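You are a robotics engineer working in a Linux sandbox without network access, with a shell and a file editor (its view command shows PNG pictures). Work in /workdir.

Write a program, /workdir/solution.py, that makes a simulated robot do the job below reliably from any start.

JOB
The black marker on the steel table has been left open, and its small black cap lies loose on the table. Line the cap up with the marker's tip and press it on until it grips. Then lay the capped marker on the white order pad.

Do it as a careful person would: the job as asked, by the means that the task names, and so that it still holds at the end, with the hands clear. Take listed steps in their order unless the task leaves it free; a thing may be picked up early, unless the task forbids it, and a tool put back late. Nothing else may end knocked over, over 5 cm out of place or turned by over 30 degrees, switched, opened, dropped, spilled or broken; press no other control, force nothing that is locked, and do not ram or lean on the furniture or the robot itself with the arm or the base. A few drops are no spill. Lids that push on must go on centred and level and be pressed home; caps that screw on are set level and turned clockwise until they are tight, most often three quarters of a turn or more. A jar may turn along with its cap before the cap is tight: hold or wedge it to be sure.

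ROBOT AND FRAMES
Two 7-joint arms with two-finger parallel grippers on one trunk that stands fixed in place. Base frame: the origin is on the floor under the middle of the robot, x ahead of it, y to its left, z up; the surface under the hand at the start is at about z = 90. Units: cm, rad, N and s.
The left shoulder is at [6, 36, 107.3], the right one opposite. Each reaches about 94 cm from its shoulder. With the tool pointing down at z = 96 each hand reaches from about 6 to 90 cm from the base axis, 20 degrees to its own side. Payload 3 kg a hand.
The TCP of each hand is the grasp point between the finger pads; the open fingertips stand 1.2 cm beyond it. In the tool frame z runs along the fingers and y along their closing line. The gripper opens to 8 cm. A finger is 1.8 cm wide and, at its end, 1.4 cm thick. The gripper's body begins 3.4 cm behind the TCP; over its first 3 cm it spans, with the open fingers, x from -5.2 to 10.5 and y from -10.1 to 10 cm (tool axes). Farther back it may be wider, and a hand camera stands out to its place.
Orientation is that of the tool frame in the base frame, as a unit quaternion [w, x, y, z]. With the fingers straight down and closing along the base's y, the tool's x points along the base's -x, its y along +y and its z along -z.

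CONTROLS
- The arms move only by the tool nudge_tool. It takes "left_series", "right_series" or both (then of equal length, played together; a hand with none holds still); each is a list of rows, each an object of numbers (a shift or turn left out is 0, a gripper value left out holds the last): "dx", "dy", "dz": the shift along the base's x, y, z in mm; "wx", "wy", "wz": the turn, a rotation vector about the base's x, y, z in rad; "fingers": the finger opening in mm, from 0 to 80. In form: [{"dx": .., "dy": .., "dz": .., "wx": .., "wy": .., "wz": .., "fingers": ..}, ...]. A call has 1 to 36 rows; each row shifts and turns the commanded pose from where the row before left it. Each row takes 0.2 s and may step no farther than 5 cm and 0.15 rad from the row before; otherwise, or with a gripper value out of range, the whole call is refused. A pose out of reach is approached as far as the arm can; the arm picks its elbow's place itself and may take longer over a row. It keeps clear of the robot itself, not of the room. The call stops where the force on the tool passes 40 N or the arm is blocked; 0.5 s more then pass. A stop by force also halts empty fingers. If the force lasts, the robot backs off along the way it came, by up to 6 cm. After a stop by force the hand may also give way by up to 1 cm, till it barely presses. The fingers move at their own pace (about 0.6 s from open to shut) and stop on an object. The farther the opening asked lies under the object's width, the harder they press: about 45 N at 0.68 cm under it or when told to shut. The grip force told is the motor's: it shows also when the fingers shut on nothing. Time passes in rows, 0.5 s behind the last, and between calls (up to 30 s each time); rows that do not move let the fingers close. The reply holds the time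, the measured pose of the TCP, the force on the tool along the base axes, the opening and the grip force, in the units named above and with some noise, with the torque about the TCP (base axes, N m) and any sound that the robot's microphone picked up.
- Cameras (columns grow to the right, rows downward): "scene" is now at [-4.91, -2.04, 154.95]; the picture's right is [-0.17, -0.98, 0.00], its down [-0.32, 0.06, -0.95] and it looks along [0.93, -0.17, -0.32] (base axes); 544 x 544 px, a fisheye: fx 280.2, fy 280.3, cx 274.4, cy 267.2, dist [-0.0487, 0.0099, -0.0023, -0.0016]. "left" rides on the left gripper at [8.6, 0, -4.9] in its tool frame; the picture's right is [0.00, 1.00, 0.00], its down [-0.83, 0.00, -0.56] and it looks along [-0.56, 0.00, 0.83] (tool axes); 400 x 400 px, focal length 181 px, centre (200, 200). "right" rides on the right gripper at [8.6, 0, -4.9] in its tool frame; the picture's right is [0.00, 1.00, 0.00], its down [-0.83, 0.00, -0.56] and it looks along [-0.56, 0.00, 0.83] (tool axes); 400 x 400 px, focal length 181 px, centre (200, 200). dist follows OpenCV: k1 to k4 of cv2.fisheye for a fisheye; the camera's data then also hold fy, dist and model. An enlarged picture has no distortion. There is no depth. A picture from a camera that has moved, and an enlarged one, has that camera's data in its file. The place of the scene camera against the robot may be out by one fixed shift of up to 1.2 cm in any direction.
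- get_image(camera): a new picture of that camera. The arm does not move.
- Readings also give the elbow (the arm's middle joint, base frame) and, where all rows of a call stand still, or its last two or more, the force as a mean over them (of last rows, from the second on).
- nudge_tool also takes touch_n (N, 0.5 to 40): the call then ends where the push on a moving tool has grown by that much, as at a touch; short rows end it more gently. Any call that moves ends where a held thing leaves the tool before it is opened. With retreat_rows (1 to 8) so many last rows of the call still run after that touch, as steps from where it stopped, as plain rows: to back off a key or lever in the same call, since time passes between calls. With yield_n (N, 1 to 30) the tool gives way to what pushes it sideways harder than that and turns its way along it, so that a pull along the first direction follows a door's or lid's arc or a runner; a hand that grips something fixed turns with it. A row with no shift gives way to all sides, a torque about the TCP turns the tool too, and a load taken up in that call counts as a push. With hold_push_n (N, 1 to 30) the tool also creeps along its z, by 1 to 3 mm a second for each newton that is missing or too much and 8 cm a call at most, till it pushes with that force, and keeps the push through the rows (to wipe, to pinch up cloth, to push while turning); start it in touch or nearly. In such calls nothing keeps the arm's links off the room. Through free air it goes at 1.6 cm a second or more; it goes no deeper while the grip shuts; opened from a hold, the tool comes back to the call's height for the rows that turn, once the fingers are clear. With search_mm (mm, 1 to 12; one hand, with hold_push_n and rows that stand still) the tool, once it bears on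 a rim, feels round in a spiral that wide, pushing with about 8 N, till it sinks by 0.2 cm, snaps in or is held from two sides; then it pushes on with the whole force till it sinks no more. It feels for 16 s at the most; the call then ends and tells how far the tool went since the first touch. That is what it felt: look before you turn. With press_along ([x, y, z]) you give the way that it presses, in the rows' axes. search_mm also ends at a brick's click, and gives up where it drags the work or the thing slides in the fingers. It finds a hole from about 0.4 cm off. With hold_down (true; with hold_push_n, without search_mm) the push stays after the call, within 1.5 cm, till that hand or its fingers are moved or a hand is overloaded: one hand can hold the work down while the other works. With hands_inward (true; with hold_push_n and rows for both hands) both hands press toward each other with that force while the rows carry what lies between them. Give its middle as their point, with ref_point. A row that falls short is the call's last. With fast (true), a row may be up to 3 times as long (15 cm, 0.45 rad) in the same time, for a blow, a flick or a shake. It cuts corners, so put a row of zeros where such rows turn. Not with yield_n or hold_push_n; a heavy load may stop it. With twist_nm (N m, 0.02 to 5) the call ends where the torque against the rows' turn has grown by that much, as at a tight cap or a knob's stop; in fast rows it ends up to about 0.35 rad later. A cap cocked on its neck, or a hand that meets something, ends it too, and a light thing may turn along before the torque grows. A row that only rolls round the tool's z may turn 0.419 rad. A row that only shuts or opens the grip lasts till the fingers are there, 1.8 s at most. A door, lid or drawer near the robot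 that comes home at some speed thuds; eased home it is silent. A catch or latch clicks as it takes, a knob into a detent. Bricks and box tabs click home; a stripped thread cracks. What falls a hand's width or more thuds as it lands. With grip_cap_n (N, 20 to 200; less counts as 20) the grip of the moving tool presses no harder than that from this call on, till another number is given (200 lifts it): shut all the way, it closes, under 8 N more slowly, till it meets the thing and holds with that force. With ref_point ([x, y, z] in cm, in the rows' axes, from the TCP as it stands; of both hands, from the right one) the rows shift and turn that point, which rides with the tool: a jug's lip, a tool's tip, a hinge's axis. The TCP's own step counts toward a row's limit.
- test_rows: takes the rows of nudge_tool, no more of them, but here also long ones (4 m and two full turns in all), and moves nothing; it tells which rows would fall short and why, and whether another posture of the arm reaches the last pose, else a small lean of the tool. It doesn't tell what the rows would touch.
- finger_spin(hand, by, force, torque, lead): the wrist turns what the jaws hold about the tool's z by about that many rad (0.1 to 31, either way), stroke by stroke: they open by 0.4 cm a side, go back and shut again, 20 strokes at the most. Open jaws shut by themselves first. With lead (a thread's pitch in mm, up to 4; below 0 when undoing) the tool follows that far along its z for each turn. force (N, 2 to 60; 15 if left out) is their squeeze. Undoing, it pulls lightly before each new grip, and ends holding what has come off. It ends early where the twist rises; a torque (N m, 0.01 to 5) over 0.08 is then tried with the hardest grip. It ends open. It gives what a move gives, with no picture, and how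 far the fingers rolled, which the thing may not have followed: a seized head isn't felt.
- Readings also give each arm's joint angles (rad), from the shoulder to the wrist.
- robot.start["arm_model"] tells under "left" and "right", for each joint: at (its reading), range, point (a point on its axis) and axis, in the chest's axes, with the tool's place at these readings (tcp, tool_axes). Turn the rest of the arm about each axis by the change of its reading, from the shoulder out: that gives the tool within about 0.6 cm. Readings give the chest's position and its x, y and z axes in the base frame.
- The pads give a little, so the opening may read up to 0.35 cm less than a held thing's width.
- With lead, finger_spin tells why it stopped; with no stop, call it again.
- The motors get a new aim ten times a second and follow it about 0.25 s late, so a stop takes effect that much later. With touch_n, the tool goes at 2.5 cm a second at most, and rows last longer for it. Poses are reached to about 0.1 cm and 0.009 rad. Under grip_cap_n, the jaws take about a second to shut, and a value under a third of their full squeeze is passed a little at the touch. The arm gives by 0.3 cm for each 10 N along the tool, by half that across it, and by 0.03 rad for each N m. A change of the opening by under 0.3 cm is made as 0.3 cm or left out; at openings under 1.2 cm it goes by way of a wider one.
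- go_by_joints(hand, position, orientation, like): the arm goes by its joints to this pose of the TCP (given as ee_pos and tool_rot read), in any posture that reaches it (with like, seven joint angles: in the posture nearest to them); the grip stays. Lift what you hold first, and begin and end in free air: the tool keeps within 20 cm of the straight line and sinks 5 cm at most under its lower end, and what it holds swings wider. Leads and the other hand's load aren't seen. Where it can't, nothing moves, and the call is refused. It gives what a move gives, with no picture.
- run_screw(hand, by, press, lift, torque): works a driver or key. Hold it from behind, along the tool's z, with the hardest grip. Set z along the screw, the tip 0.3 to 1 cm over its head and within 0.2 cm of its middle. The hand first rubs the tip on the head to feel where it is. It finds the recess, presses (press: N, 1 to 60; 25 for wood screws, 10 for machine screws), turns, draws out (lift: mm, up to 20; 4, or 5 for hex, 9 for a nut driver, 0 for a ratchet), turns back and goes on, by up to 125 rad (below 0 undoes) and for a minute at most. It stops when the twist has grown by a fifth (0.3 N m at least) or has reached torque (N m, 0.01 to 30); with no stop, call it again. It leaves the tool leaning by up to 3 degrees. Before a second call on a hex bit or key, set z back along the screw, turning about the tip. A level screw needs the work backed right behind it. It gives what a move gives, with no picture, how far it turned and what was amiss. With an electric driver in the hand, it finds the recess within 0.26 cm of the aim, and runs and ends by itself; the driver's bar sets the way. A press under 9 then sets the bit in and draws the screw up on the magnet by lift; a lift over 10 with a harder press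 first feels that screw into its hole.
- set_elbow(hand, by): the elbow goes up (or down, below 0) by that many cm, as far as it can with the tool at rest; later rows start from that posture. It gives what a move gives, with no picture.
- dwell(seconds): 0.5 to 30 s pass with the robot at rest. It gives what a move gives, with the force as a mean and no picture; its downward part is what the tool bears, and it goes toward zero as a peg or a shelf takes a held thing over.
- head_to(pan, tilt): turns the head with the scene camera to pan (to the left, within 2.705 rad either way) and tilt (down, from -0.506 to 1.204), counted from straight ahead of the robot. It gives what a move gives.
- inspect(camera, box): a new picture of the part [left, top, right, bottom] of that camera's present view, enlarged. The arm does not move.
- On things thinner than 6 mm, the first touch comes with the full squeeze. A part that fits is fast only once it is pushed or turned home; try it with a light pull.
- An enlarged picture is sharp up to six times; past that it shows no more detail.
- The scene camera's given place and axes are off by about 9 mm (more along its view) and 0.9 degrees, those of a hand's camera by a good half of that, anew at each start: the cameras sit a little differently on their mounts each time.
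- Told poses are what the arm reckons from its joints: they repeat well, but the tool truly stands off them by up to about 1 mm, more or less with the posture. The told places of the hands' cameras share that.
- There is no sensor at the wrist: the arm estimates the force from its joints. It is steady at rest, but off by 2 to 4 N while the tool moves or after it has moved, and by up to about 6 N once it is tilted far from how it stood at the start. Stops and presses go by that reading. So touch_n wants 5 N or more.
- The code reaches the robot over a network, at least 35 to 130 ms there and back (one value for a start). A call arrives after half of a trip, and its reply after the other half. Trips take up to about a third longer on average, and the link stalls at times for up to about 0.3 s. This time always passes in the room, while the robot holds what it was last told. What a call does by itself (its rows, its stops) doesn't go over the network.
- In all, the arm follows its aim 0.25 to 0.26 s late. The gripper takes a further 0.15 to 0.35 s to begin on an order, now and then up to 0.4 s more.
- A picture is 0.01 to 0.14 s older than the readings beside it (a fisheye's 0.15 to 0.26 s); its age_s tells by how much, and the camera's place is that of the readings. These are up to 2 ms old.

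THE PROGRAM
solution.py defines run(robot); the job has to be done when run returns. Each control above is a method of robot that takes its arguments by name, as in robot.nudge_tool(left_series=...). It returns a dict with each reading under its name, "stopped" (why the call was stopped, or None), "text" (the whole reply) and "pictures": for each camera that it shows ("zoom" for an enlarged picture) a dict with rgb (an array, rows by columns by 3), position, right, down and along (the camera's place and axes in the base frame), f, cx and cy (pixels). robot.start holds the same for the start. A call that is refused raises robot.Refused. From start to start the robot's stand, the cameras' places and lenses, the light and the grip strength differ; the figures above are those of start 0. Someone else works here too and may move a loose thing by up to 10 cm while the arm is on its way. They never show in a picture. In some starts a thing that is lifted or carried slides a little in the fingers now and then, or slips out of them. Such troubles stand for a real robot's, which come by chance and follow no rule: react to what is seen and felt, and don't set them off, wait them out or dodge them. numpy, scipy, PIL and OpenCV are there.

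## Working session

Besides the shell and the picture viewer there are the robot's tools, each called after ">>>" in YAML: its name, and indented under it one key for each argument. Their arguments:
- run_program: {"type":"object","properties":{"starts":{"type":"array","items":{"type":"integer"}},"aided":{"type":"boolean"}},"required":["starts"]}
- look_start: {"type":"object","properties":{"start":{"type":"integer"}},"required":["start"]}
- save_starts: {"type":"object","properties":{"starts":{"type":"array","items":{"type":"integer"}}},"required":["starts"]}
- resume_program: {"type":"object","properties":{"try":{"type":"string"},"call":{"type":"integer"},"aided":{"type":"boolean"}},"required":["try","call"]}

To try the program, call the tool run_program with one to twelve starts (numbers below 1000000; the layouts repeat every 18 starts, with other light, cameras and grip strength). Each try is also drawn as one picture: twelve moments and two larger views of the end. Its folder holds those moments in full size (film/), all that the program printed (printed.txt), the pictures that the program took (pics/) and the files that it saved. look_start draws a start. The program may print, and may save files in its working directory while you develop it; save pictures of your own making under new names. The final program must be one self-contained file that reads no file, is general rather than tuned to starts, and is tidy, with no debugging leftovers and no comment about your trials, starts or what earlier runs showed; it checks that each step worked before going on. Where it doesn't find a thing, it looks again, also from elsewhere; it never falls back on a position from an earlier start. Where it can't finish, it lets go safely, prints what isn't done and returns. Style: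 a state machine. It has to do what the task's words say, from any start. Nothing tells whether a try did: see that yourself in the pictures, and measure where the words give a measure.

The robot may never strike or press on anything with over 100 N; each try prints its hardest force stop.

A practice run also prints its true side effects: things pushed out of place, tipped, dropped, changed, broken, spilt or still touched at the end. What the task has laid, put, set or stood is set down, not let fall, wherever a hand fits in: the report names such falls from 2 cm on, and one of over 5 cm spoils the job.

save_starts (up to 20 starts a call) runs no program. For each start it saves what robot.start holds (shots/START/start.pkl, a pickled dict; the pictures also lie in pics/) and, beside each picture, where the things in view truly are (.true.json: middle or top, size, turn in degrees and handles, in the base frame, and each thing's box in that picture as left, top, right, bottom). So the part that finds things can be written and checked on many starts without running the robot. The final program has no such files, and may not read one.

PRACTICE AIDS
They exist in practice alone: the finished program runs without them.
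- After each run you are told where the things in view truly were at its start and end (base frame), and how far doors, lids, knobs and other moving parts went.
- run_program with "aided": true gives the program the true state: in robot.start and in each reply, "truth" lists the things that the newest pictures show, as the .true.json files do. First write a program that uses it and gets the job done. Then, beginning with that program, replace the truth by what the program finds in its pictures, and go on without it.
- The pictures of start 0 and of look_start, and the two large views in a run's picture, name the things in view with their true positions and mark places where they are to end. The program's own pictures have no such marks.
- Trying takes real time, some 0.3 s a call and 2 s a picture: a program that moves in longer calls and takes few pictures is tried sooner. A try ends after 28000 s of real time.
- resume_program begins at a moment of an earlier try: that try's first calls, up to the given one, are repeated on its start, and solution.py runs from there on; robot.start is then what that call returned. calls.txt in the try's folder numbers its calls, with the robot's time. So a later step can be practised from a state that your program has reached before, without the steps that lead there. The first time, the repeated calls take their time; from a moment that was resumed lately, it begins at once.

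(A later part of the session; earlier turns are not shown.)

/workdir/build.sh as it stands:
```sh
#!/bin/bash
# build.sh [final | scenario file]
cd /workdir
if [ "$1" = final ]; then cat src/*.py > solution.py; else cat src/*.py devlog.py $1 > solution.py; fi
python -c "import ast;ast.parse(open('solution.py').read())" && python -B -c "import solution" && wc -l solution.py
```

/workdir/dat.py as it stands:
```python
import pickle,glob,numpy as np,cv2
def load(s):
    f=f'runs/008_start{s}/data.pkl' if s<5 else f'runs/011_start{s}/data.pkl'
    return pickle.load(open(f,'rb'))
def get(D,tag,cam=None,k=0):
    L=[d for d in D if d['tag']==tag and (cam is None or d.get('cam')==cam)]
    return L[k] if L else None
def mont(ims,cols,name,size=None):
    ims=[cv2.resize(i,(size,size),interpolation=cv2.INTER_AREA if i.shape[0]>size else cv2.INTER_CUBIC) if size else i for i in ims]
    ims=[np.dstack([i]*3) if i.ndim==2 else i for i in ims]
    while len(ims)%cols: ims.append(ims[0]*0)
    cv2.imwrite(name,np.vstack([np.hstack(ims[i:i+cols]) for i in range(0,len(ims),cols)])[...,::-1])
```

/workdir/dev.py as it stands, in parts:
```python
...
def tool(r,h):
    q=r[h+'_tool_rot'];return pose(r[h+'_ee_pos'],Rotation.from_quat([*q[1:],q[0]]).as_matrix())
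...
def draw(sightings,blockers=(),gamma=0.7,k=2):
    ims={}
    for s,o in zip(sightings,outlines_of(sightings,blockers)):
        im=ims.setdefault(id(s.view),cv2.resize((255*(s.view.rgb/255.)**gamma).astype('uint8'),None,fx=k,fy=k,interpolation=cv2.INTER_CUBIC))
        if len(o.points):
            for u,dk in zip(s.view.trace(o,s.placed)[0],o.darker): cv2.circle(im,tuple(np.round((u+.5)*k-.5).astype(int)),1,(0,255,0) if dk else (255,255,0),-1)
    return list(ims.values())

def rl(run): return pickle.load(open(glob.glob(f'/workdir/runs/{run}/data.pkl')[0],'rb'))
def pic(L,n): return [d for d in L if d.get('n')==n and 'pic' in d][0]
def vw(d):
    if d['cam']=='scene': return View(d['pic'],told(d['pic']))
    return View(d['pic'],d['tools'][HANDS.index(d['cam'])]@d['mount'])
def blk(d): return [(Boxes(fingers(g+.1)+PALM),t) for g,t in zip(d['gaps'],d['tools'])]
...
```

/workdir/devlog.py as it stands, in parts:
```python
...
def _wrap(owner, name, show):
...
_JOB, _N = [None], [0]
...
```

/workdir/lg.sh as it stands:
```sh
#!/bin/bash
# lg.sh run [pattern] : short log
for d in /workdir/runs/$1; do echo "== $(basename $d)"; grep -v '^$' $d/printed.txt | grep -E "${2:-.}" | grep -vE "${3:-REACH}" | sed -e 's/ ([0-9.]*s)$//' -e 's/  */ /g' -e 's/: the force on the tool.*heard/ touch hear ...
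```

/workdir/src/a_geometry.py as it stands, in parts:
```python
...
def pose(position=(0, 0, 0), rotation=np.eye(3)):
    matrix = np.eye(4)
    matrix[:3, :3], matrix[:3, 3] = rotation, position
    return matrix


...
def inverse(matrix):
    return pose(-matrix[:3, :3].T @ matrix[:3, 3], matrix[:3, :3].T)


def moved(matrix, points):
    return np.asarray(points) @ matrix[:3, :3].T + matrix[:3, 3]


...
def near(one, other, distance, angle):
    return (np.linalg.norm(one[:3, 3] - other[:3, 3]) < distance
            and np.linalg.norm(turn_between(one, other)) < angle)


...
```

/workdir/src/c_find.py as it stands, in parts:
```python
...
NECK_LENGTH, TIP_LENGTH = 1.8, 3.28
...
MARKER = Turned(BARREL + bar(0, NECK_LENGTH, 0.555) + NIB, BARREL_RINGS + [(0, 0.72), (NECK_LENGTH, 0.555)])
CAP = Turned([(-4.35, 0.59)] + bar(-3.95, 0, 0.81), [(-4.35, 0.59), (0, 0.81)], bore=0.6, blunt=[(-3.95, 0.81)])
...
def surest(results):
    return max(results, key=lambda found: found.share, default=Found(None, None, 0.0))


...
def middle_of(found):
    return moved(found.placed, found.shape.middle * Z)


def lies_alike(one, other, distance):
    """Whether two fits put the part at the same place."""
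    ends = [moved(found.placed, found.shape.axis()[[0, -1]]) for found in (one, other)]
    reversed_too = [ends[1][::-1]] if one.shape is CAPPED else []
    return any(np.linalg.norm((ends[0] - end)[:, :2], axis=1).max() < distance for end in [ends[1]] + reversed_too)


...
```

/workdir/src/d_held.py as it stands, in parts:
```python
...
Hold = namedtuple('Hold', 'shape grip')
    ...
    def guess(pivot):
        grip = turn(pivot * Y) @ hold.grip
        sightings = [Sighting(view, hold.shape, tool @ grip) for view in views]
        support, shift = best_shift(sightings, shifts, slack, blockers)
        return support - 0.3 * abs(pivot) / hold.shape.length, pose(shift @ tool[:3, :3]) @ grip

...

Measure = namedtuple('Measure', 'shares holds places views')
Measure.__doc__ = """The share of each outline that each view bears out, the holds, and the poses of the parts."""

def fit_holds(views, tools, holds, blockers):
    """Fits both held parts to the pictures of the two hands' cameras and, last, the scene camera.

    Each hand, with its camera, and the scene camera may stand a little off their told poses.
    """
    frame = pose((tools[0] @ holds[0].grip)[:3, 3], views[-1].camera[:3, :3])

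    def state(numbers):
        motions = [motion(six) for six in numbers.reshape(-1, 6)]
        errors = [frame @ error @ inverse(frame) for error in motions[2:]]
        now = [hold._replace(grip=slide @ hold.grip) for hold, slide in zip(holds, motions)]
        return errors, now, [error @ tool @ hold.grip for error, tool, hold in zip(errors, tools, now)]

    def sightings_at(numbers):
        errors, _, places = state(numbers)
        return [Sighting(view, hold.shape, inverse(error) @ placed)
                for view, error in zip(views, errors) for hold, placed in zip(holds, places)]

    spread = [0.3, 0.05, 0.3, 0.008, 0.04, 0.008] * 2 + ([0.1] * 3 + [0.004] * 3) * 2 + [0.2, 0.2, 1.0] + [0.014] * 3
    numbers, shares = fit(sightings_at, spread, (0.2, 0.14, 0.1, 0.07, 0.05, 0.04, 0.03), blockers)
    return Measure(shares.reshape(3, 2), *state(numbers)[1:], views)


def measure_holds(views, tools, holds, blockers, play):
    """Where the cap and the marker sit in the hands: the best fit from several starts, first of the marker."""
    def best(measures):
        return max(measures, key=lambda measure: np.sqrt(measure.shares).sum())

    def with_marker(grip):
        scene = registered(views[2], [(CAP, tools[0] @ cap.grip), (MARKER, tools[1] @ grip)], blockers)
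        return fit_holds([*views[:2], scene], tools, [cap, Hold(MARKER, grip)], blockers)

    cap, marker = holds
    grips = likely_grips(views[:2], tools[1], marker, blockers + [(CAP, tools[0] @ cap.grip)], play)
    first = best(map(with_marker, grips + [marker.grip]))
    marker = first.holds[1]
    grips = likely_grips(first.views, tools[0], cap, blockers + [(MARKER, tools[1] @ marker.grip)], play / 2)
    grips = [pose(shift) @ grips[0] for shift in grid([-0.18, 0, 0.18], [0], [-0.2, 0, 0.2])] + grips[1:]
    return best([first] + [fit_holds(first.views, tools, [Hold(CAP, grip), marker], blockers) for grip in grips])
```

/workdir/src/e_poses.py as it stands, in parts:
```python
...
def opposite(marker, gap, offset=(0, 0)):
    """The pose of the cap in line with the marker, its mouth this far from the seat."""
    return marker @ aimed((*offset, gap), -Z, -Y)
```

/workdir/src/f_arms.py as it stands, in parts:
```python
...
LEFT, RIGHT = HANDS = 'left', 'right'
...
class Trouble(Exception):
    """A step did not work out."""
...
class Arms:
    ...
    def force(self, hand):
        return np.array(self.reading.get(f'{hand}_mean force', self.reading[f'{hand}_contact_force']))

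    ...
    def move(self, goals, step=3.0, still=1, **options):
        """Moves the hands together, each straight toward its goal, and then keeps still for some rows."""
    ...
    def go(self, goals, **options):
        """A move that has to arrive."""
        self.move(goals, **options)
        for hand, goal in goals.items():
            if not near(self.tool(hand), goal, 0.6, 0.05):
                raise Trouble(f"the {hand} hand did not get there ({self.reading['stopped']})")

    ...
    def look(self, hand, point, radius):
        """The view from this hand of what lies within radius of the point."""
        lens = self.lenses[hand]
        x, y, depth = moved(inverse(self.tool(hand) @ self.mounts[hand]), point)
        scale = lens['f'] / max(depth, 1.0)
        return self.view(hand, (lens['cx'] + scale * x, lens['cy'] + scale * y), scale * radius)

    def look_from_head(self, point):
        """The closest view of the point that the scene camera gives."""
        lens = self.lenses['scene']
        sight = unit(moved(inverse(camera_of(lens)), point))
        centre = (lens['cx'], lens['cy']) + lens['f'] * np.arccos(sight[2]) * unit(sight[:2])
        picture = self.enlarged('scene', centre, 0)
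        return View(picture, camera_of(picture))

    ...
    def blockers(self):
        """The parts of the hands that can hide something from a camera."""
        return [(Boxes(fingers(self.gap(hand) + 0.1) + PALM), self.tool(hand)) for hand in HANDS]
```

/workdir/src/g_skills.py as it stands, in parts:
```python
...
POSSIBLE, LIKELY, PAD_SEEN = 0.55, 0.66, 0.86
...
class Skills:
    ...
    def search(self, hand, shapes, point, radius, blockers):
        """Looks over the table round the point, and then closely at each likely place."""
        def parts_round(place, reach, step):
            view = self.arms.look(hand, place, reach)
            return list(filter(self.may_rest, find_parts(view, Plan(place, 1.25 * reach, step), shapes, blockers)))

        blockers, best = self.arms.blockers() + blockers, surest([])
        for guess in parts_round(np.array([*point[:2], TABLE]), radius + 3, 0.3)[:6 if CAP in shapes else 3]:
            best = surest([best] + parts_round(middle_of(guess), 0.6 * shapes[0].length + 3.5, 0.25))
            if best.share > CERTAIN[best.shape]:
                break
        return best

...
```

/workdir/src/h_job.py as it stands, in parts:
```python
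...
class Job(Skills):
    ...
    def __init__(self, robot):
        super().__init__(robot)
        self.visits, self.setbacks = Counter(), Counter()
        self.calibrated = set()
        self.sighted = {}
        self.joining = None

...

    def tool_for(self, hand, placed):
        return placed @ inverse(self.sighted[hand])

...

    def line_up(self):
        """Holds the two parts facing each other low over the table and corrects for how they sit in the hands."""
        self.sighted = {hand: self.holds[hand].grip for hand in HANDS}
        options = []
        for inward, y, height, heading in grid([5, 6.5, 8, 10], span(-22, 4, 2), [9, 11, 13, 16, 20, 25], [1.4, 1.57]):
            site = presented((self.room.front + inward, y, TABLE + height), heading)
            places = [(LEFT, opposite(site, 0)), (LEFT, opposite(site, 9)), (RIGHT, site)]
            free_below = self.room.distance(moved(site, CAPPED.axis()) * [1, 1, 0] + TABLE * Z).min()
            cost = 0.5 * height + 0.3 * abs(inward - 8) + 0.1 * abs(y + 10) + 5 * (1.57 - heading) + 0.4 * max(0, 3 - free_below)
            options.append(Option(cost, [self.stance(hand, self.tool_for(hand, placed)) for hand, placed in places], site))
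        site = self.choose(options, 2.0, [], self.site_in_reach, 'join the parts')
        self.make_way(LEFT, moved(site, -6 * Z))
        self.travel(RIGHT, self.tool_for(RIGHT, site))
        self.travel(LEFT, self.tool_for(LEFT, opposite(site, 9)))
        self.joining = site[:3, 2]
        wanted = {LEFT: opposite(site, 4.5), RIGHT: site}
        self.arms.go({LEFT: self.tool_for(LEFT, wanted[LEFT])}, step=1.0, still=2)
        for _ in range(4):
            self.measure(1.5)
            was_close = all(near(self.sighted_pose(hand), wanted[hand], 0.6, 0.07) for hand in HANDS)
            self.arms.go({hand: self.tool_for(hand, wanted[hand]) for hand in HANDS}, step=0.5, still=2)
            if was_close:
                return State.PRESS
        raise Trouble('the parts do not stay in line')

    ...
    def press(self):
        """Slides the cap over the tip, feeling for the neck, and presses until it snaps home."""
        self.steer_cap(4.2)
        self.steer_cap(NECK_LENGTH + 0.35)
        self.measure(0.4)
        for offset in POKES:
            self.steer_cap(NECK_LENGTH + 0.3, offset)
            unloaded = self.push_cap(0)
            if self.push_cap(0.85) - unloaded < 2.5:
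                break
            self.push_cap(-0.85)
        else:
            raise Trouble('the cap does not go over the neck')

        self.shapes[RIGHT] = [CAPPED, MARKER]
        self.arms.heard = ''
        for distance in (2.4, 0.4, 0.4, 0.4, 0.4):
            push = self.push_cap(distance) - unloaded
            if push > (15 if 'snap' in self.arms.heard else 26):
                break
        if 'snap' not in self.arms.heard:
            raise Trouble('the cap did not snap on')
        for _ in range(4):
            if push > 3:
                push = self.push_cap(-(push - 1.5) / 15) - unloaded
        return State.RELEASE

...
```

```bash
cd /workdir && ./lg.sh '017_*' . 'REACH|travel|camera_error'
```

```text
== 017_start14
 [5 #8] prepare ==> SURVEY
 [5 #9] find_pad pad [66.07 11.88 90.93] 24 sh 0.95
 [5 #10] find_parts MARKER [69.47 -9.44 91.62] 13 sh 0.91 | MARKER [ 87.81 -33.69 88.07] 118 sh 0.48 | MARKER [ 89.23 -27.13 92.11] 28 sh 0.47
 [5 #11] find_parts MARKER [69.71 -9.29 90.66] 12 sh 0.69 | MARKER [ 72.39 -16.65 90.04] -11 sh 0.14 | MARKER [ 64.32 -18.23 90.18] 23 sh 0.12
 [5 #12] find_parts MARKER [ 85. -31.53 91.21] -63 sh 0.38 | MARKER [ 89.3 -27.05 91.66] 34 sh 0.37 | MARKER [ 86.66 -32.44 89.06] 117 sh 0.32
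 [5 #13] find_parts MARKER [ 85.13 -31.83 91.29] -63 sh 0.38 | MARKER [ 87.02 -29.01 91.31] -144 sh 0.24 | MARKER [100.51 -23.28 90.92] -14 sh 0.07
 [5 #14] find_parts MARKER [67.73 -6.95 94.49] 11 sh 0.75 | MARKER [90.28 9.74 89.57] -36 sh 0.45 | MARKER [53.22 4.61 90.52] 90 sh 0.34
 [5 #15] find_parts MARKER [68.82 -8.56 91.11] -170 sh 0.38 | MARKER [ 70.87 -14.87 93.07] -10 sh 0.38 | MARKER [69.7 -9.37 89.55] 13 sh 0.35
 [5 #16] find_parts MARKER [78.18 15.91 91.56] 143 sh 0.33 | MARKER [89.14 7.62 90.85] 154 sh 0.21 | MARKER [90.63 8.97 90.34] -37 sh 0.19
 [5 #17] find_parts MARKER [53.29 1.9 92.1 ] -90 sh 0.31 | MARKER [53.28 -0.79 90.49] 91 sh 0.21 | MARKER [57.11 2.5 91.04] 13 sh 0.06
 [5 #18] find_parts CAP [62.34 -5.9 92.21] stand sh 0.94 | CAP [ 63.85 -23.09 91.92] stand sh 0.87 | CAP [69.69 -9.43 92. ] stand sh 0.72
 [5 #19] find_parts CAP [62.38 -5.79 91.76] stand sh 0.87 | CAP [ 66.42 -10.28 92.59] stand sh 0.44 | CAP [63.21 -4.98 91.02] -134 sh 0.28
 [5 #20] find_parts CAP [ 63.82 -23.11 91.8 ] stand sh 0.56 | CAP [ 62.84 -22.02 91.5 ] -47 sh 0.49 | CAP [ 59.22 -25.26 92.3 ] stand sh 0.40
 [5 #21] find_parts CAP [73.51 -8.78 91.58] stand sh 0.56 | CAP [69.37 -9.72 92.86] stand sh 0.56 | CAP [ 66.41 -10.33 92.59] stand sh 0.44
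 [5 #22] find_parts CAP [ 92.49 -27.08 89.69] 19 sh 0.56 | CAP [ 87. -34.73 91.15] -54 sh 0.47 | CAP [ 91.62 -33.74 90.47] -148 sh 0.25
 [5 #23] find_parts CAP [ 63.92 -23.19 91.42] stand sh 0.63 | CAP [ 58.94 -24.56 92.73] stand sh 0.40 | CAP [ 56.68 -22.53 92.39] stand sh 0.14
 [5 #24] find_parts CAP [72.14 -9.04 92.9 ] stand sh 0.53 | CAP [69.68 -9.38 91.94] stand sh 0.52 | CAP [75.61 -4.27 90.9 ] 166 sh 0.00
 [5 #25] find_parts CAP [62.16 -5.69 92.6 ] stand sh 0.72 | CAP [62.72 -7.19 89.25] 109 sh 0.67 | CAP [82.69 10.15 91. ] -25 sh 0.58
 [5 #26] find_parts CAP [62.17 -5.83 91.16] -70 sh 0.59 | CAP [62.79 -7.41 92.81] stand sh 0.22
 [5 #27] find_parts CAP [62.2 -5.88 91.1 ] -70 sh 0.54 | CAP [ 63.65 -10.23 92.19] stand sh 0.07
 [5 #28] find_parts CAP [80.5 7.42 91.39] stand sh 0.47 | CAP [84.27 9.3 90.52] -48 sh 0.37 | CAP [79.99 8.85 90.98] -88 sh 0.34
 [5 #29] find_parts CAP [53.11 6.17 90.84] 90 sh 0.54 | CAP [53.25 4.34 93.22] stand sh 0.23 | CAP [54.94 8.1 92.32] stand sh 0.01
 [5 #30] find_parts CAP [53.25 -0.54 89.01] -89 sh 0.60 | CAP [53.26 1.02 91.23] stand sh 0.53
 [5 #31] find_parts CAP [53.26 -0.5 89.17] -89 sh 0.57 | CAP [53.26 0.96 90.94] stand sh 0.48 | CAP [53.27 -0.37 92.1 ] stand sh 0.33
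 room front 54.2 73617
 [43 #46] survey ==> TAKE_CAP
 [57 #52] hover left cost 0.0 [62.38 -5.78 93.3 ] r[0. 0. 0.] open 4.0 usable True clear 1.4
 [57 #53] look_closely CAP [62.2 -6. 92.15] stand sh 0.96 TRUE ker[69.3, -9.5, 90.7]-78.0/90 cap[62.1, -6.0, 92.1]-90.0/0
 [59 #56] hover left cost 0.0 [62.2 -6. 93.3] r[0. 0. 0.] open 4.0 usable True clear 1.3
 [62 #58] look_closely CAP [62.2 -6.02 92.15] stand sh 0.93 TRUE ker[69.3, -9.5, 90.7]-78.0/90 cap[62.1, -6.0, 92.1]-90.0/0
 [65 #60] pick_up left gap 1.74 F 23.8 grip [0.04 0. 3.35] [0. 0. 1.]
 [65 #60] take_cap ==> TAKE_MARKER
 [73 #68] hover right cost 0.2 [68.64 -9.53 91.4 ] r[ 0. 0. 12.] open 4.0 usable True clear 1.2
 [73 #69] look_closely MARKER [69.57 -9.29 90.7 ] 12 sh 0.89 TRUE ker[69.3, -9.5, 90.7]-78.0/90 cap[59.0, 15.7, 96.9]-90.0/0
 [75 #72] hover right cost 0.2 [68.5 -9.52 91.4 ] r[ 0. 0. 12.] open 4.0 usable True clear 1.2
 [78 #74] look_closely MARKER [69.45 -9.36 90.8 ] 12 sh 0.75 TRUE ker[69.3, -9.5, 90.7]-78.0/90 cap[59.0, 15.7, 96.9]-90.0/0
 [82 #76] pick_up right gap 1.39 F 23.9 grip [-4.57 0. 0.64] [-1. 0. -0.]
 [82 #76] take_marker ==> LINE_UP
 [94 #93] measure_holds sh [0.86 0.78 0.74 0.88 0.79 0.92] mouth [ 0.26 -0.03 4.93] ang [ 0.1 -1. ] cap [0.13 0.04 3.28] [0. 0. 1.] mk [-4.19 -0.01 0.48] [-1. 0. 0.01]
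 [102 #94] line_up ==> PRESS
 [114 #105] measure_holds sh [0.79 0.76 0.71 0.82 0.79 0.9 ] mouth [ 0.02 -0.01 2.12] ang [0.2 0.1] cap [0.1 0.03 3.33] [0.01 0. 1. ] mk [-4.12 -0.01 0.46] [-1. 0. 0.01]
 [126 #110] push_cap 0.00 F 0.3 rel [ 0.08 -0.04 2.1 ]
 [127 #111] push_cap 0.85 F 0.7 rel [ 0.02 -0.07 1.24]
 [130 #112] call ['left_series'] stopped=None heard=snap
 [130 #112] push_cap 2.40 F 11.7 rel [-0.06 -0.05 0.06]
 [132 #113] push_cap 0.40 F 13.4 rel [-0.11 -0.03 -0.16]
 [133 #114] push_cap 0.40 F 14.7 rel [-0.09 -0.04 -0.32]
 [135 #115] push_cap 0.40 F 19.2 rel [-0.13 -0.08 -0.37]
 [137 #116] push_cap -1.16 F 8.9 rel [-0.09 -0.07 -0.38]
 [138 #117] push_cap -0.48 F 4.7 rel [-0.12 -0.06 -0.4 ]
 [140 #118] push_cap -0.20 F 2.6 rel [-0.07 -0.08 -0.38]
 [140 #118] press ==> RELEASE
 [143 #120] release ==> LAY_DOWN
 [150 #127] find_pad pad [65.97 11.9 90.79] 24 sh 0.96
 [165 #141] call ['right_series'] stopped=stopped in row 6 (right hand) touch heard=None
 [168 #143] let_go right CAPPED [64.64 11.33 91.66] -14 sh 1.00
 [168 #143] lay_down ==> CHECK
 [173 #150] find_parts CAPPED [64.97 11.24 91.63] -15 sh 0.78 | CAPPED [81.81 7.07 89.52] 171 sh 0.37 | CAPPED [77.26 7.79 91.13] -9 sh 0.34
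 [173 #151] find_parts CAPPED [64.94 11.23 91.66] -14 sh 0.81 | CAPPED [81.21 7.16 90.17] 172 sh 0.36 | MARKER [78.03 7.59 91.68] 173 sh 0.32
 [173 #151] oriented CAPPED [64.94 11.23 91.66] -14 sh 0.81 TRUE ker[64.2, 11.2, 91.5]-96.0/90 cap[69.6, 9.7, 91.5]76.0/90
 [182 #157] find_pad pad [66.07 12.08 90.83] 24 sh 0.97
The capped marker lies on the order pad.
 [187 #159] check ==> END
== 017_start3
 [5 #8] prepare ==> SURVEY
 [5 #9] find_pad pad [65.96 6.64 90.95] 25 sh 0.95
 [5 #10] find_parts MARKER [ 69.31 -14.54 91.69] 12 sh 0.87 | MARKER [ 73.45 -22.68 88.66] -10 sh 0.63 | MARKER [ 61.27 -24.74 91.3 ] -155 sh 0.51
 [5 #11] find_parts MARKER [ 69.57 -14.53 90.79] 12 sh 0.90 | MARKER [ 72.48 -22.5 88.37] 170 sh 0.48 | MARKER [83.79 -7.11 90.82] -166 sh 0.07
 [5 #12] find_parts CAP [ 62.26 -11.1 92.3 ] stand sh 0.88 | CAP [ 58.69 -27.06 88.24] 37 sh 0.80 | CAP [ 67.18 -15. 92.17] stand sh 0.70
 [5 #13] find_parts CAP [ 62.21 -11.1 92.11] stand sh 0.94 | CAP [ 62.92 -10.59 91.74] -144 sh 0.38 | CAP [ 60.18 -14.56 92.3 ] stand sh 0.00
 room front 54.0 78506
 [23 #28] survey ==> TAKE_CAP
 [37 #34] hover left cost 0.0 [ 62.21 -11.1 93.3 ] r[0. 0. 0.] open 4.0 usable True clear 1.2
 [37 #35] look_closely CAP [ 62.08 -11.02 92.08] stand sh 0.94 TRUE ker[69.3, -14.5, 90.7]-78.0/90 cap[62.1, -11.0, 92.1]-90.0/0
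 [40 #40] hover left cost 0.0 [ 62.09 -11.02 93.3 ] r[0. 0. 0.] open 4.0 usable True clear 1.3
 [43 #42] look_closely CAP [ 62.15 -11.01 92.08] stand sh 0.98 TRUE ker[69.3, -14.5, 90.7]-78.0/90 cap[62.1, -11.0, 92.1]-90.0/0
 [46 #44] pick_up left gap 1.71 F 31.3 grip [0.1 0. 3.37] [0.01 0. 1. ]
 [46 #44] take_cap ==> TAKE_MARKER
 [54 #53] hover right cost 0.8 [ 68.49 -14.76 91.4 ] r[ 0. 0. 12.] open 2.8 usable True clear 0.9
 [54 #54] look_closely MARKER [ 69.48 -14.48 90.74] 13 sh 0.89 TRUE ker[69.3, -14.5, 90.7]-78.0/90 cap[58.7, 10.5, 96.7]-98.0/2
 [56 #58] hover right cost 0.8 [ 68.4 -14.72 91.4 ] r[ 0. 0. 13.] open 2.8 usable True clear 0.8
 [60 #60] look_closely MARKER [ 69.47 -14.49 90.78] 12 sh 0.58 TRUE ker[69.3, -14.5, 90.7]-78.0/90 cap[58.7, 10.5, 96.7]-98.0/2
 [64 #62] pick_up right gap 1.35 F 32.0 grip [-4.43 0. 0.69] [-1. 0. 0.]
 [64 #62] take_marker ==> LINE_UP
 [76 #76] measure_holds sh [0.86 0.77 0.87 0.71 0.94 0.75] mouth [ 0.24 -0. 4.55] ang [-0.9 -1.5] cap [0.23 0.09 3.42] [0. 0.02 1. ] mk [-4.17 0.01 0.54] [-1. 0. 0.01]
 [84 #77] line_up ==> PRESS
 [97 #88] measure_holds sh [0.74 0.75 0.5 0.66 0.82 0.84] mouth [-0.21 -0.1 1.87] ang [-0.3 0.2] cap [0.09 0.11 3.5 ] [-0. 0.03 1. ] mk [-4.22 0.01 0.54] [-1. -0. 0.]
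 [108 #93] push_cap 0.00 F 0.6 rel [0.04 0.01 2.11]
 [110 #94] push_cap 0.85 F 3.8 rel [ 0.01 -0.04 1.51]
 [111 #95] push_cap -0.85 F 0.4 rel [0.06 0.03 2.02]
 [118 #100] push_cap 0.00 F 0.5 rel [ 0.1 -0.01 2.11]
 [120 #101] push_cap 0.85 F 3.4 rel [ 0.1 -0.03 1.52]
 [122 #102] push_cap -0.85 F 0.2 rel [ 0.1 -0.05 2.12]
 [129 #107] push_cap 0.00 F 0.3 rel [0.01 0.03 2.16]
 [131 #108] push_cap 0.85 F 2.9 rel [ 0.04 -0.02 1.54]
 [132 #109] push_cap -0.85 F 1.2 rel [ 0.09 -0. 2.17]
 [139 #114] push_cap 0.00 F 1.3 rel [-0.03 0.08 2.14]
 [141 #115] push_cap 0.85 F 4.5 rel [-0.05 0.06 1.51]
 [143 #116] push_cap -0.85 F 1.9 rel [-0.03 0.09 2.11]
 [150 #121] push_cap 0.00 F 2.3 rel [-0.08 -0.03 2.09]
 [152 #122] push_cap 0.85 F 4.6 rel [-0.15 -0.02 1.54]
 [155 #123] call ['left_series'] stopped=None heard=snap
 [155 #123] push_cap 2.40 F 11.3 rel [-0.21 -0.07 -0.12]
 [156 #124] push_cap 0.40 F 15.8 rel [-0.24 -0.1 -0.11]
 [158 #125] push_cap 0.40 F 19.4 rel [-0.23 -0.1 -0.1 ]
 [160 #126] push_cap -1.04 F 10.6 rel [-0.25 -0.07 -0.12]
 [161 #127] push_cap -0.45 F 6.4 rel [-0.23 -0.1 -0.14]
 [163 #128] push_cap -0.17 F 4.8 rel [-0.21 -0.09 -0.13]
 [163 #128] press ==> RELEASE
 [167 #130] release ==> LAY_DOWN
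 [173 #137] find_pad pad [65.91 6.86 90.71] 24 sh 0.97
 [188 #152] call ['right_series'] stopped=stopped in row 5 (right hand) touch heard=None
 [192 #154] let_go right CAPPED [64.15 6.2 91.78] -7 sh 1.00
 [192 #154] lay_down ==> CHECK
 [196 #159] find_parts CAPPED [64.45 6.12 91.55] -7 sh 0.77 | CAPPED [66.52 1.26 94.95] 23 sh 0.33 | CAPPED [53.14 2.56 92.09] -90 sh 0.31
 [196 #160] find_parts CAPPED [64.45 6.13 91.57] -7 sh 0.80 | MARKER [72.9 2.29 90.96] -159 sh 0.31 | CAPPED [75.13 4.3 93.87] -159 sh 0.23
 [196 #160] oriented CAPPED [64.45 6.13 91.57] -7 sh 0.80 TRUE ker[63.7, 6.3, 91.5]-95.0/89 cap[69.2, 5.5, 91.6]84.0/89
 [205 #164] find_pad pad [66.02 6.8 90.79] 24 sh 0.96
The capped marker lies on the order pad.
 [209 #166] check ==> END
```

View /workdir/runs/017_start14/film.png

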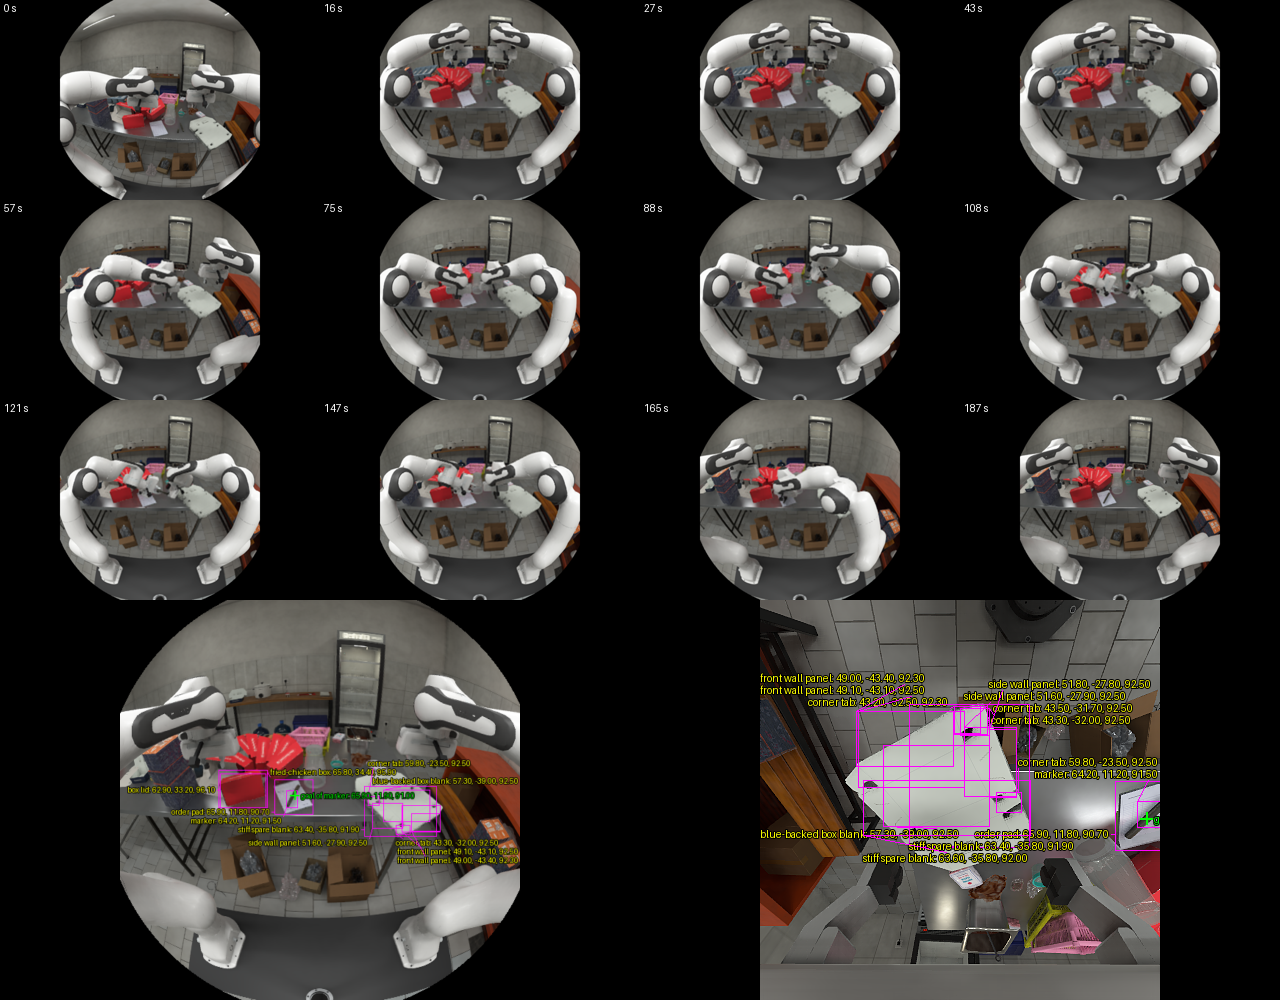

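```bash
cd /workdir && cat > t_meas2.py <<'EOF'
import sys,time
from dev import *
ims=[]
for arg in sys.argv[1:]:
    run,n=arg.split(':');n=int(n);L=rl(run)
    m=[d for d in L if 'measure' in d and d['n']==n][0]; ds=[pic(L,k) for k in (n-2,n-1,n)]
    views=[vw(d) for d in ds]
    r=measure_holds(views,ds[0]['tools'],[Hold(CAP,m['measure'][0]),Hold(MARKER,m['measure'][1])],blk(ds[0]),m['play'])
    C,K=r.places; rel=inverse(K)@C
    print(run,n,f'sh {r[0].ravel()} mouth {rel[:3,3]} ang {np.degrees(rel[:2,2]).round(1)}')
    ims+=draw(r.views,blk(ds[0]))
mont(ims,3,'/tmp/a.png',560)
EOF
python - <<'EOF'
s=open('/workdir/src/d_held.py').read()
s=s.replace("""Measure = namedtuple('Measure', 'shares holds places views')
Measure.__doc__ = \"\"\"The share of each outline that each view bears out, the holds, and the poses of the parts.\"\"\"""","""Measure = namedtuple('Measure', 'shares holds places sightings')
Measure.__doc__ = \"\"\"The share of each outline that each view bears out, the holds, and the poses of the parts.\"\"\"""")
s=s.replace("*state(numbers)[1:], views)","*state(numbers)[1:], sightings_at(numbers))")
s=s.replace("    marker = first.holds[1]\n","    marker, views = first.holds[1], [sighting.view for sighting in first.sightings[::2]]\n").replace("first.views","views")
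open('/workdir/src/d_held.py','w').write(s)
EOF
sed -i 's/r.views/r.sightings/' t_meas2.py; python t_meas2.py 017_start3:76 017_start3:88; sed -n 88,101p runs/017_start3/calls.txt | cut -c1-250
```

```text
017_start3 76 sh [0.86 0.77 0.87 0.71 0.94 0.75] mouth [ 0.24 -0.    4.55] ang [-0.9 -1.5]
017_start3 88 sh [0.74 0.75 0.5  0.66 0.82 0.84] mouth [-0.21 -0.1   1.87] ang [-0.3  0.2]
88 96.9 s inspect
89 101.9 s nudge_tool
90 103.3 s nudge_tool
91 104.7 s nudge_tool
92 106.1 s nudge_tool
93 107.5 s nudge_tool
94 109.5 s nudge_tool
95 111.2 s nudge_tool
96 112.6 s nudge_tool
97 114.0 s nudge_tool
98 115.4 s nudge_tool
99 116.8 s nudge_tool
100 118.2 s nudge_tool
101 120.0 s nudge_tool
```

View /tmp/a.png

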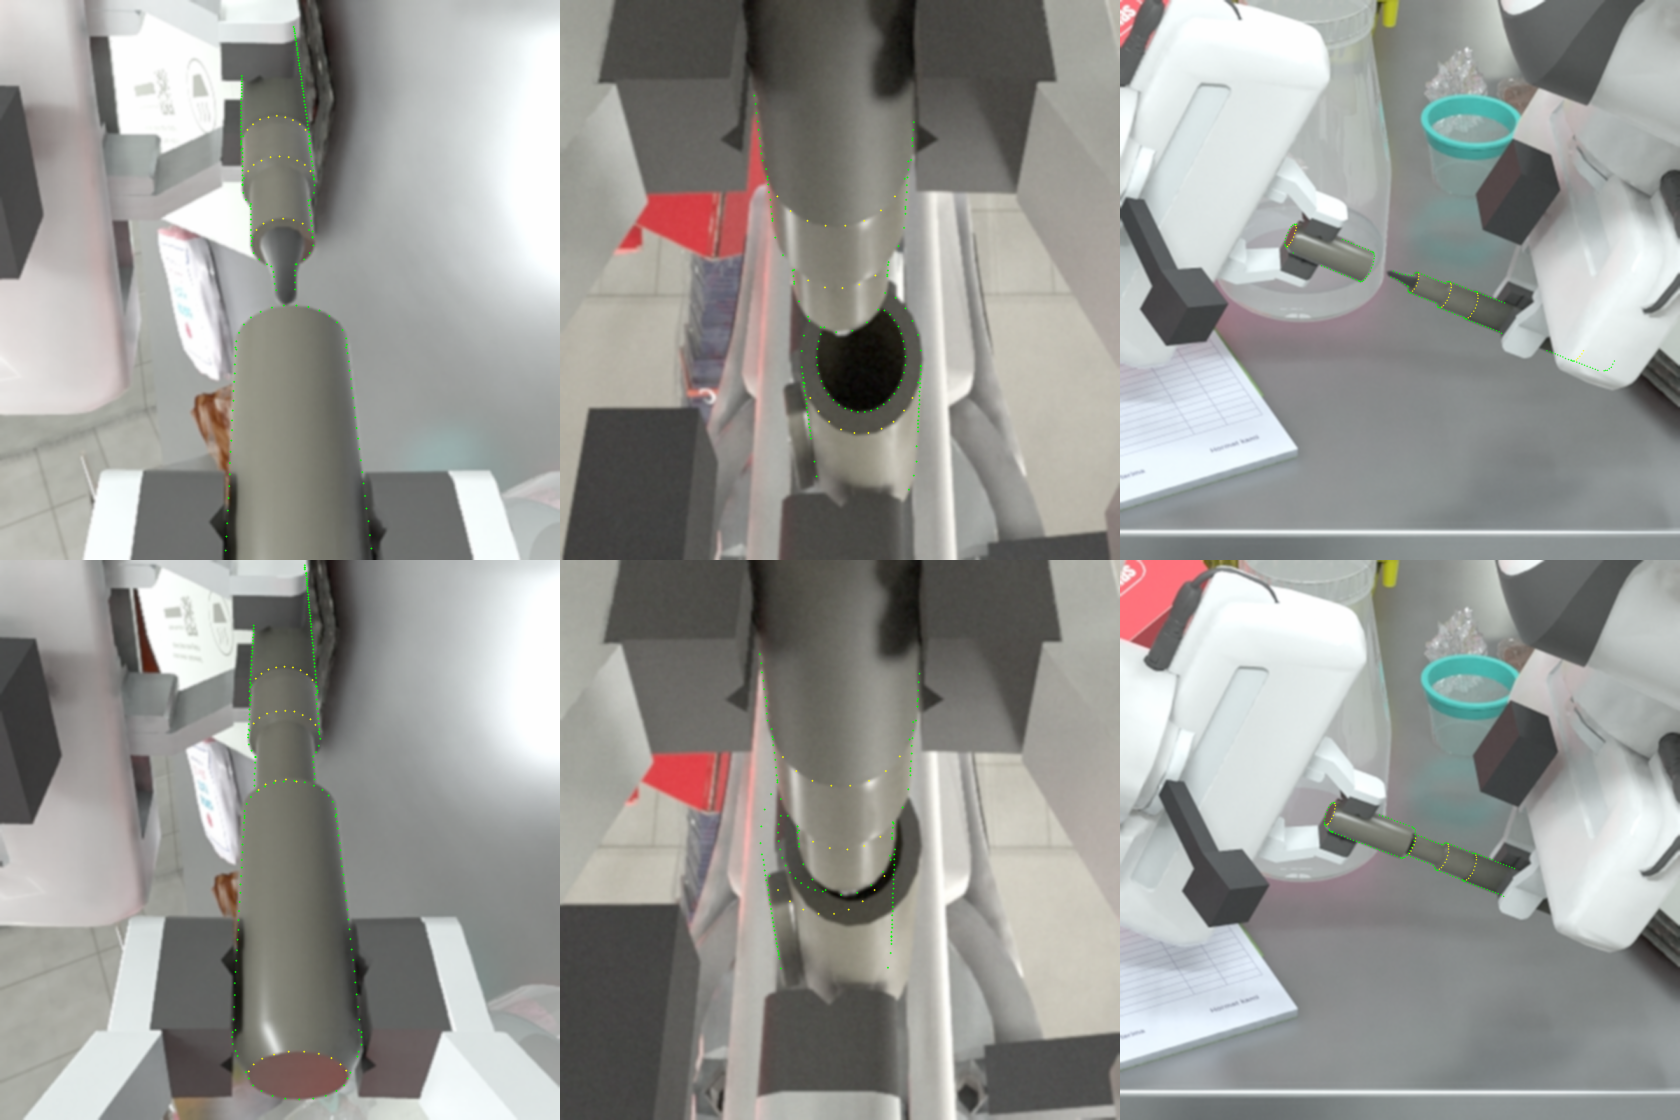

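```bash
cd /workdir && python - <<'EOF'
s=open('src/h_job.py').read()
a=s.index('    def tool_for'); b=s.index('    def line_up')
s=s[:a]+'''    def true_tool(self, hand):
        """The told pose of the tool, corrected by what the cameras have shown."""
        return self.arms.tool(hand) @ self.corrections[hand]

    def sighted_pose(self, hand):
        return self.true_tool(hand) @ self.holds[hand].grip

    def tool_for(self, hand, placed):
        return placed @ inverse(self.corrections[hand] @ self.holds[hand].grip)

    def measure(self, play):
        """Measures the cap and the marker, as they face each other, with all three cameras."""
        marker = self.sighted_pose(RIGHT)
        views = [self.arms.look(LEFT, moved(marker, 2.8 * Z), 4.7), self.arms.look(RIGHT, moved(marker, 2.3 * Z), 3.5),
                 self.arms.look_from_head(moved(marker, 1.3 * Z))]
        for hand, view in zip(HANDS, views):
            view.camera = self.true_tool(hand) @ self.arms.mounts[hand]
        seen = measure_holds(views, [self.true_tool(hand) for hand in HANDS], [self.holds[hand] for hand in HANDS],
                             self.arms.blockers(), play)
        if seen.shares.mean(0).min() < POSSIBLE:
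            raise Trouble('the parts do not show clearly in the hands')
        for hand, hold, placed in zip(HANDS, seen.holds, seen.places):
            self.holds[hand] = hold
            self.corrections[hand] = inverse(self.arms.tool(hand)) @ placed @ inverse(hold.grip)

    def steer_cap(self, gap, offset=(0, 0)):
        """Brings the cap exactly in line with the marker, its mouth this far from the seat."""
        for _ in range(4):
            wanted = opposite(self.sighted_pose(RIGHT), gap, offset)
            if near(self.sighted_pose(LEFT), wanted, 0.02, 0.006):
                return
            self.arms.go({LEFT: self.tool_for(LEFT, wanted)}, step=0.4, still=3, touch_n=10)

    def push_cap(self, distance):
        """Moves the cap toward the seat; returns the force along the marker that the right hand then feels."""
        self.arms.move({LEFT: pose(-distance * self.joining) @ self.arms.tool(LEFT)}, step=0.3, still=3)
        return -self.arms.force(RIGHT) @ self.joining

    def gap_to_seat(self):
        return (self.sighted_pose(LEFT) - self.sighted_pose(RIGHT))[:3, 3] @ self.joining

'''+s[b:]
s=s.replace("        self.sighted = {}\n","        self.corrections = {}\n")
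s=s.replace("self.sighted = {hand: self.holds[hand].grip for hand in HANDS}","self.corrections = {hand: pose() for hand in HANDS}")
s=s.replace('''            if self.push_cap(0.85) - unloaded < 2.5:
''','''            if self.push_cap(0.85) - unloaded < 2.5 and self.gap_to_seat() < NECK_LENGTH - 0.4:
''')
open('src/h_job.py','w').write(s)
s=open('src/g_skills.py').read()
s=s.replace('''            best = surest([best] + parts_round(middle_of(guess), 0.6 * shapes[0].length + 3.5, 0.25))
''','''            for found in parts_round(middle_of(guess), 0.6 * shapes[0].length + 3.5, 0.25):
                seen_twice = found.shape is guess.shape and lies_alike(found, guess, 1.0)
                best = surest([best, found, found._replace(share=seen_twice * (found.share + guess.share) / 2)])
''')
open('src/g_skills.py','w').write(s)
EOF
cat >> devlog.py <<'EOF'
def _go(r, s, goals, **k):
    j = _JOB[0]
    if k.get('step') == 0.4:
        rel = inverse(j.sighted_pose(RIGHT)) @ j.sighted_pose(LEFT)
        return f'steer rel {rel[:3,3]} ang {np.degrees(rel[:2,2]).round(1)} FL {s.force(LEFT)} FR {s.force(RIGHT)}'
_wrap(Arms, 'go', _go)
EOF
cat > sc_line.py <<'EOF'


def scenario(job):
    job.run()
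EOF
./build.sh
```

```text
1628 solution.py
```

>>> run_program:
  starts: [3]
  aided: true

```text
start 3: the program ran to its end; ended at 179 s after 152 calls; force stops 0; side effects: none; picture: runs/018_start3/film.png
truly, at the start (base frame, cm): marker middle [69.3, -14.5, 90.7], turned -78.0 degrees; order pad middle [65.8, 6.8, 90.7], turned -66.0 degrees; back wall panel middle [65.4, -39.8, 92.5], turned to -0.1 degrees (shut 83.0, open 0.0); stiff spare blank middle [63.6, -41.1, 92.2], turned -62.0 degrees; stiff spare blank middle [63.6, -40.8, 92.0], turned -61.0 degrees; stiff spare blank middle [63.4, -40.9, 91.9], turned -62.0 degrees; corner tab middle [59.9, -29.0, 92.3], turned to -0.0 degrees (shut 89.0, open 0.0); corner tab middle [59.8, -28.5, 92.5], turned to 0.0 degrees (shut 89.0, open 0.0); blue-backed box blank middle [57.3, -44.0, 92.5], turned -63.0 degrees; corner tab middle [60.3, -28.8, 92.4], turned to -0.0 degrees (shut 89.0, open 0.0); corner tab middle [59.6, -28.9, 92.3], turned to 0.0 degrees (shut 89.0, open 0.0); corner tab middle [60.0, -28.5, 92.5], turned to -0.0 degrees (shut 89.0, open 0.0); side wall panel middle [52.1, -33.1, 92.4], turned to -0.0 degrees (shut 80.0, open 0.0); side wall panel middle [51.8, -32.8, 92.5], turned to -0.0 degrees (shut 80.0, open 0.0); side wall panel middle [51.6, -32.9, 92.5], turned to -0.0 degrees (shut 80.0, open 0.0); side wall panel middle [51.7, -33.2, 92.3], turned to -0.0 degrees (shut 80.0, open 0.0)
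truly, at the end (base frame, cm): marker middle [64.7, 6.3, 91.5], turned -89.0 degrees; order pad middle [65.8, 6.8, 90.7], turned -66.0 degrees; corner tab middle [43.3, -37.0, 92.5], turned to 0.0 degrees (shut 89.0, open 0.0); corner tab middle [43.5, -36.7, 92.5], turned to 0.0 degrees (shut 89.0, open 0.0); side wall panel middle [51.6, -32.9, 92.5], turned to -0.0 degrees (shut 80.0, open 0.0); side wall panel middle [51.8, -32.8, 92.5], turned to -0.0 degrees (shut 80.0, open 0.0); corner tab middle [43.2, -37.5, 92.3], turned to 0.0 degrees (shut 89.0, open 0.0); side wall panel middle [51.5, -33.4, 92.3], turned to 0.0 degrees (shut 80.0, open 0.0); box lid middle [62.9, 28.2, 96.1], turned to 98.4 degrees (shut 98.0, open 0.0); corner tab middle [59.8, -28.5, 92.5], turned to 0.0 degrees (shut 89.0, open 0.0); front wall panel middle [49.1, -48.1, 92.5], turned to 0.0 degrees (shut 83.0, open 0.0); blue-backed box blank middle [57.3, -44.0, 92.5], turned -63.0 degrees; fried-chicken box middle [65.8, 29.4, 95.9], turned -67.0 degrees; front wall panel middle [49.0, -48.5, 92.3], turned to 0.0 degrees (shut 83.0, open 0.0); stiff spare blank middle [63.4, -40.9, 91.9], turned -62.0 degrees; stiff spare blank middle [63.6, -40.8, 92.0], turned -61.0 degrees
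truly, parts that move: back wall panel turns from 83 (shut) to 0 (open) degrees: -0.1 at the start, -0.1 to -0.1 on the way, -0.1 at the end; corner tab turns from 89 (shut) to 0 (open) degrees: -0 at the start, -0 to -0 on the way, -0 at the end; corner tab turns from 89 (shut) to 0 (open) degrees: 0 at the start, 0 to 0 on the way, 0 at the end; corner tab turns from 89 (shut) to 0 (open) degrees: -0 at the start, -0 to -0 on the way, -0 at the end; corner tab turns from 89 (shut) to 0 (open) degrees: 0 at the start, 0 to 0 on the way, 0 at the end; corner tab turns from 89 (shut) to 0 (open) degrees: -0 at the start, -0 to -0 on the way, -0 at the end; side wall panel turns from 80 (shut) to 0 (open) degrees: -0 at the start, -0 to -0 on the way, -0 at the end; side wall panel turns from 80 (shut) to 0 (open) degrees: -0 at the start, -0 to -0 on the way, -0 at the end
```

```bash
cd /workdir && ./lg.sh '018_*' 'steer|measure|push|snap'
```

```text
== 018_start3
 [90 #95] measure_holds sh [0.9 0.73 0.92 0.81 0.95 0.78] mouth [0.01 0.07 4.58] ang [-0.2 2.3] cap [-0.09 0.01 3.49] [-0. -0. 1.] mk [-4.13 0.01 1.24] [-0.99 0. 0.16]
 [100 #97] go steer rel [-0. -0.01 4.15] ang [-0.1 0.2] FL [1.85 1.47 1.93] FR [ 0.73 -3.22 0.12]
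 [101 #98] go steer rel [ 0.01 -0.05 4.24] ang [-0.1 0.2] FL [2.31 0.73 1.4 ] FR [ 0.78 -3.23 0.03]
 [103 #99] go steer rel [ 0. -0.02 4.23] ang [-0.1 -0.3] FL [2.47 1.14 1.16] FR [ 0.79 -3.2 0.04]
 [104 #100] go steer rel [-0.01 0.06 4.13] ang [-0.1 0.2] FL [2.13 1.34 1.18] FR [ 0.79 -3.2 0.06]
 [106 #101] go steer rel [-0.05 0.03 2.22] ang [0.4 0.2] FL [1.8 1.47 1.54] FR [ 0.37 -3.17 0.18]
 [108 #102] go steer rel [ 0.02 -0.04 2.08] ang [-0.1 -0.3] FL [1.3 2.2 1.48] FR [ 0.37 -3.1 0.25]
 [109 #103] go steer rel [0.04 0.05 2.22] ang [-0.1 0.2] FL [1.33 1.26 1.57] FR [ 0.35 -3.12 0.21]
 [111 #104] go steer rel [ 0.03 -0.02 2.1 ] ang [-0.1 0.2] FL [1.29 0.84 1.85] FR [ 0.36 -3.09 0.24]
 [111 #107] measure_holds sh [0.89 0.77 0.88 0.73 0.97 0.78] mouth [-0.05 -0.01 2.11] ang [0.4 0.6] cap [-0.08 0.01 3.49] [-0. -0. 1.] mk [-4.09 0.02 1.21] [-0.99 0.01 0.15]
 [116 #108] go steer rel [-0.06 0. 2.15] ang [ 0.4 -0.2] FL [1.45 0.58 0.53] FR [ 0.4 -3.08 0.19]
 [118 #109] go steer rel [ 0.04 -0. 2.07] ang [-0.3 -0.2] FL [1.99 1.03 0.14] FR [ 0.64 -2.43 0.17]
 [119 #110] go steer rel [-0.03 -0.01 2.06] ang [0. 0.2] FL [2.02 0.33 0.12] FR [ 0.6 -2.46 -0.01]
 [120 #111] go steer rel [0.04 0. 2.15] ang [-0.3 -0.2] FL [2.32 0.61 0.71] FR [ 0.56 -2.77 0.13]
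 [122 #112] push_cap 0.00 F 2.5 rel [0.04 0.01 2.14]
 [124 #113] push_cap 0.85 F 2.5 rel [-0.01 -0.02 1.31]
 [126 #114] call ['left_series'] stopped=None heard=snap
 [126 #114] push_cap 2.40 F 14.0 rel [-0.02 -0.03 0.08]
 [128 #115] push_cap 0.40 F 17.4 rel [-0.06 -0.02 0.1 ]
 [129 #116] push_cap 0.40 F 19.7 rel [-0.07 -0.03 0.08]
 [131 #117] push_cap -1.05 F 11.2 rel [-0.09 -0. 0.1 ]
 [133 #118] push_cap -0.48 F 6.3 rel [-0.05 -0.04 0.1 ]
 [134 #119] push_cap -0.15 F 5.0 rel [-0.07 -0.02 0.11]
```

```bash
cd /workdir && python - <<'EOF'
s=open('src/h_job.py').read()
s=s.replace('''        for _ in range(4):
            wanted = opposite(self.sighted_pose(RIGHT), gap, offset)
            if near(self.sighted_pose(LEFT), wanted, 0.02, 0.006):
                return
''','''        for _ in range(3):
            wanted = opposite(self.sighted_pose(RIGHT), gap, offset)
            miss = inverse(wanted) @ self.sighted_pose(LEFT)
            if np.hypot(*miss[:2, 3]) < 0.045 and near(miss, pose(), 0.1, 0.015):
                return
''')
s=s.replace("        self.steer_cap(4.2)\n","")
s=s.replace("self.gap_to_seat() < NECK_LENGTH - 0.4","self.gap_to_seat() < NECK_LENGTH - 0.45").replace("self.push_cap(0.85) - unloaded < 2.5","self.push_cap(0.95) - unloaded < 3").replace("self.push_cap(-0.85)","self.push_cap(-0.95)")
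open('src/h_job.py','w').write(s)
EOF
sed -i "s/^_wrap(Arms, 'go', _go)/#/" devlog.py; ./build.sh
```

```text
1628 solution.py
```

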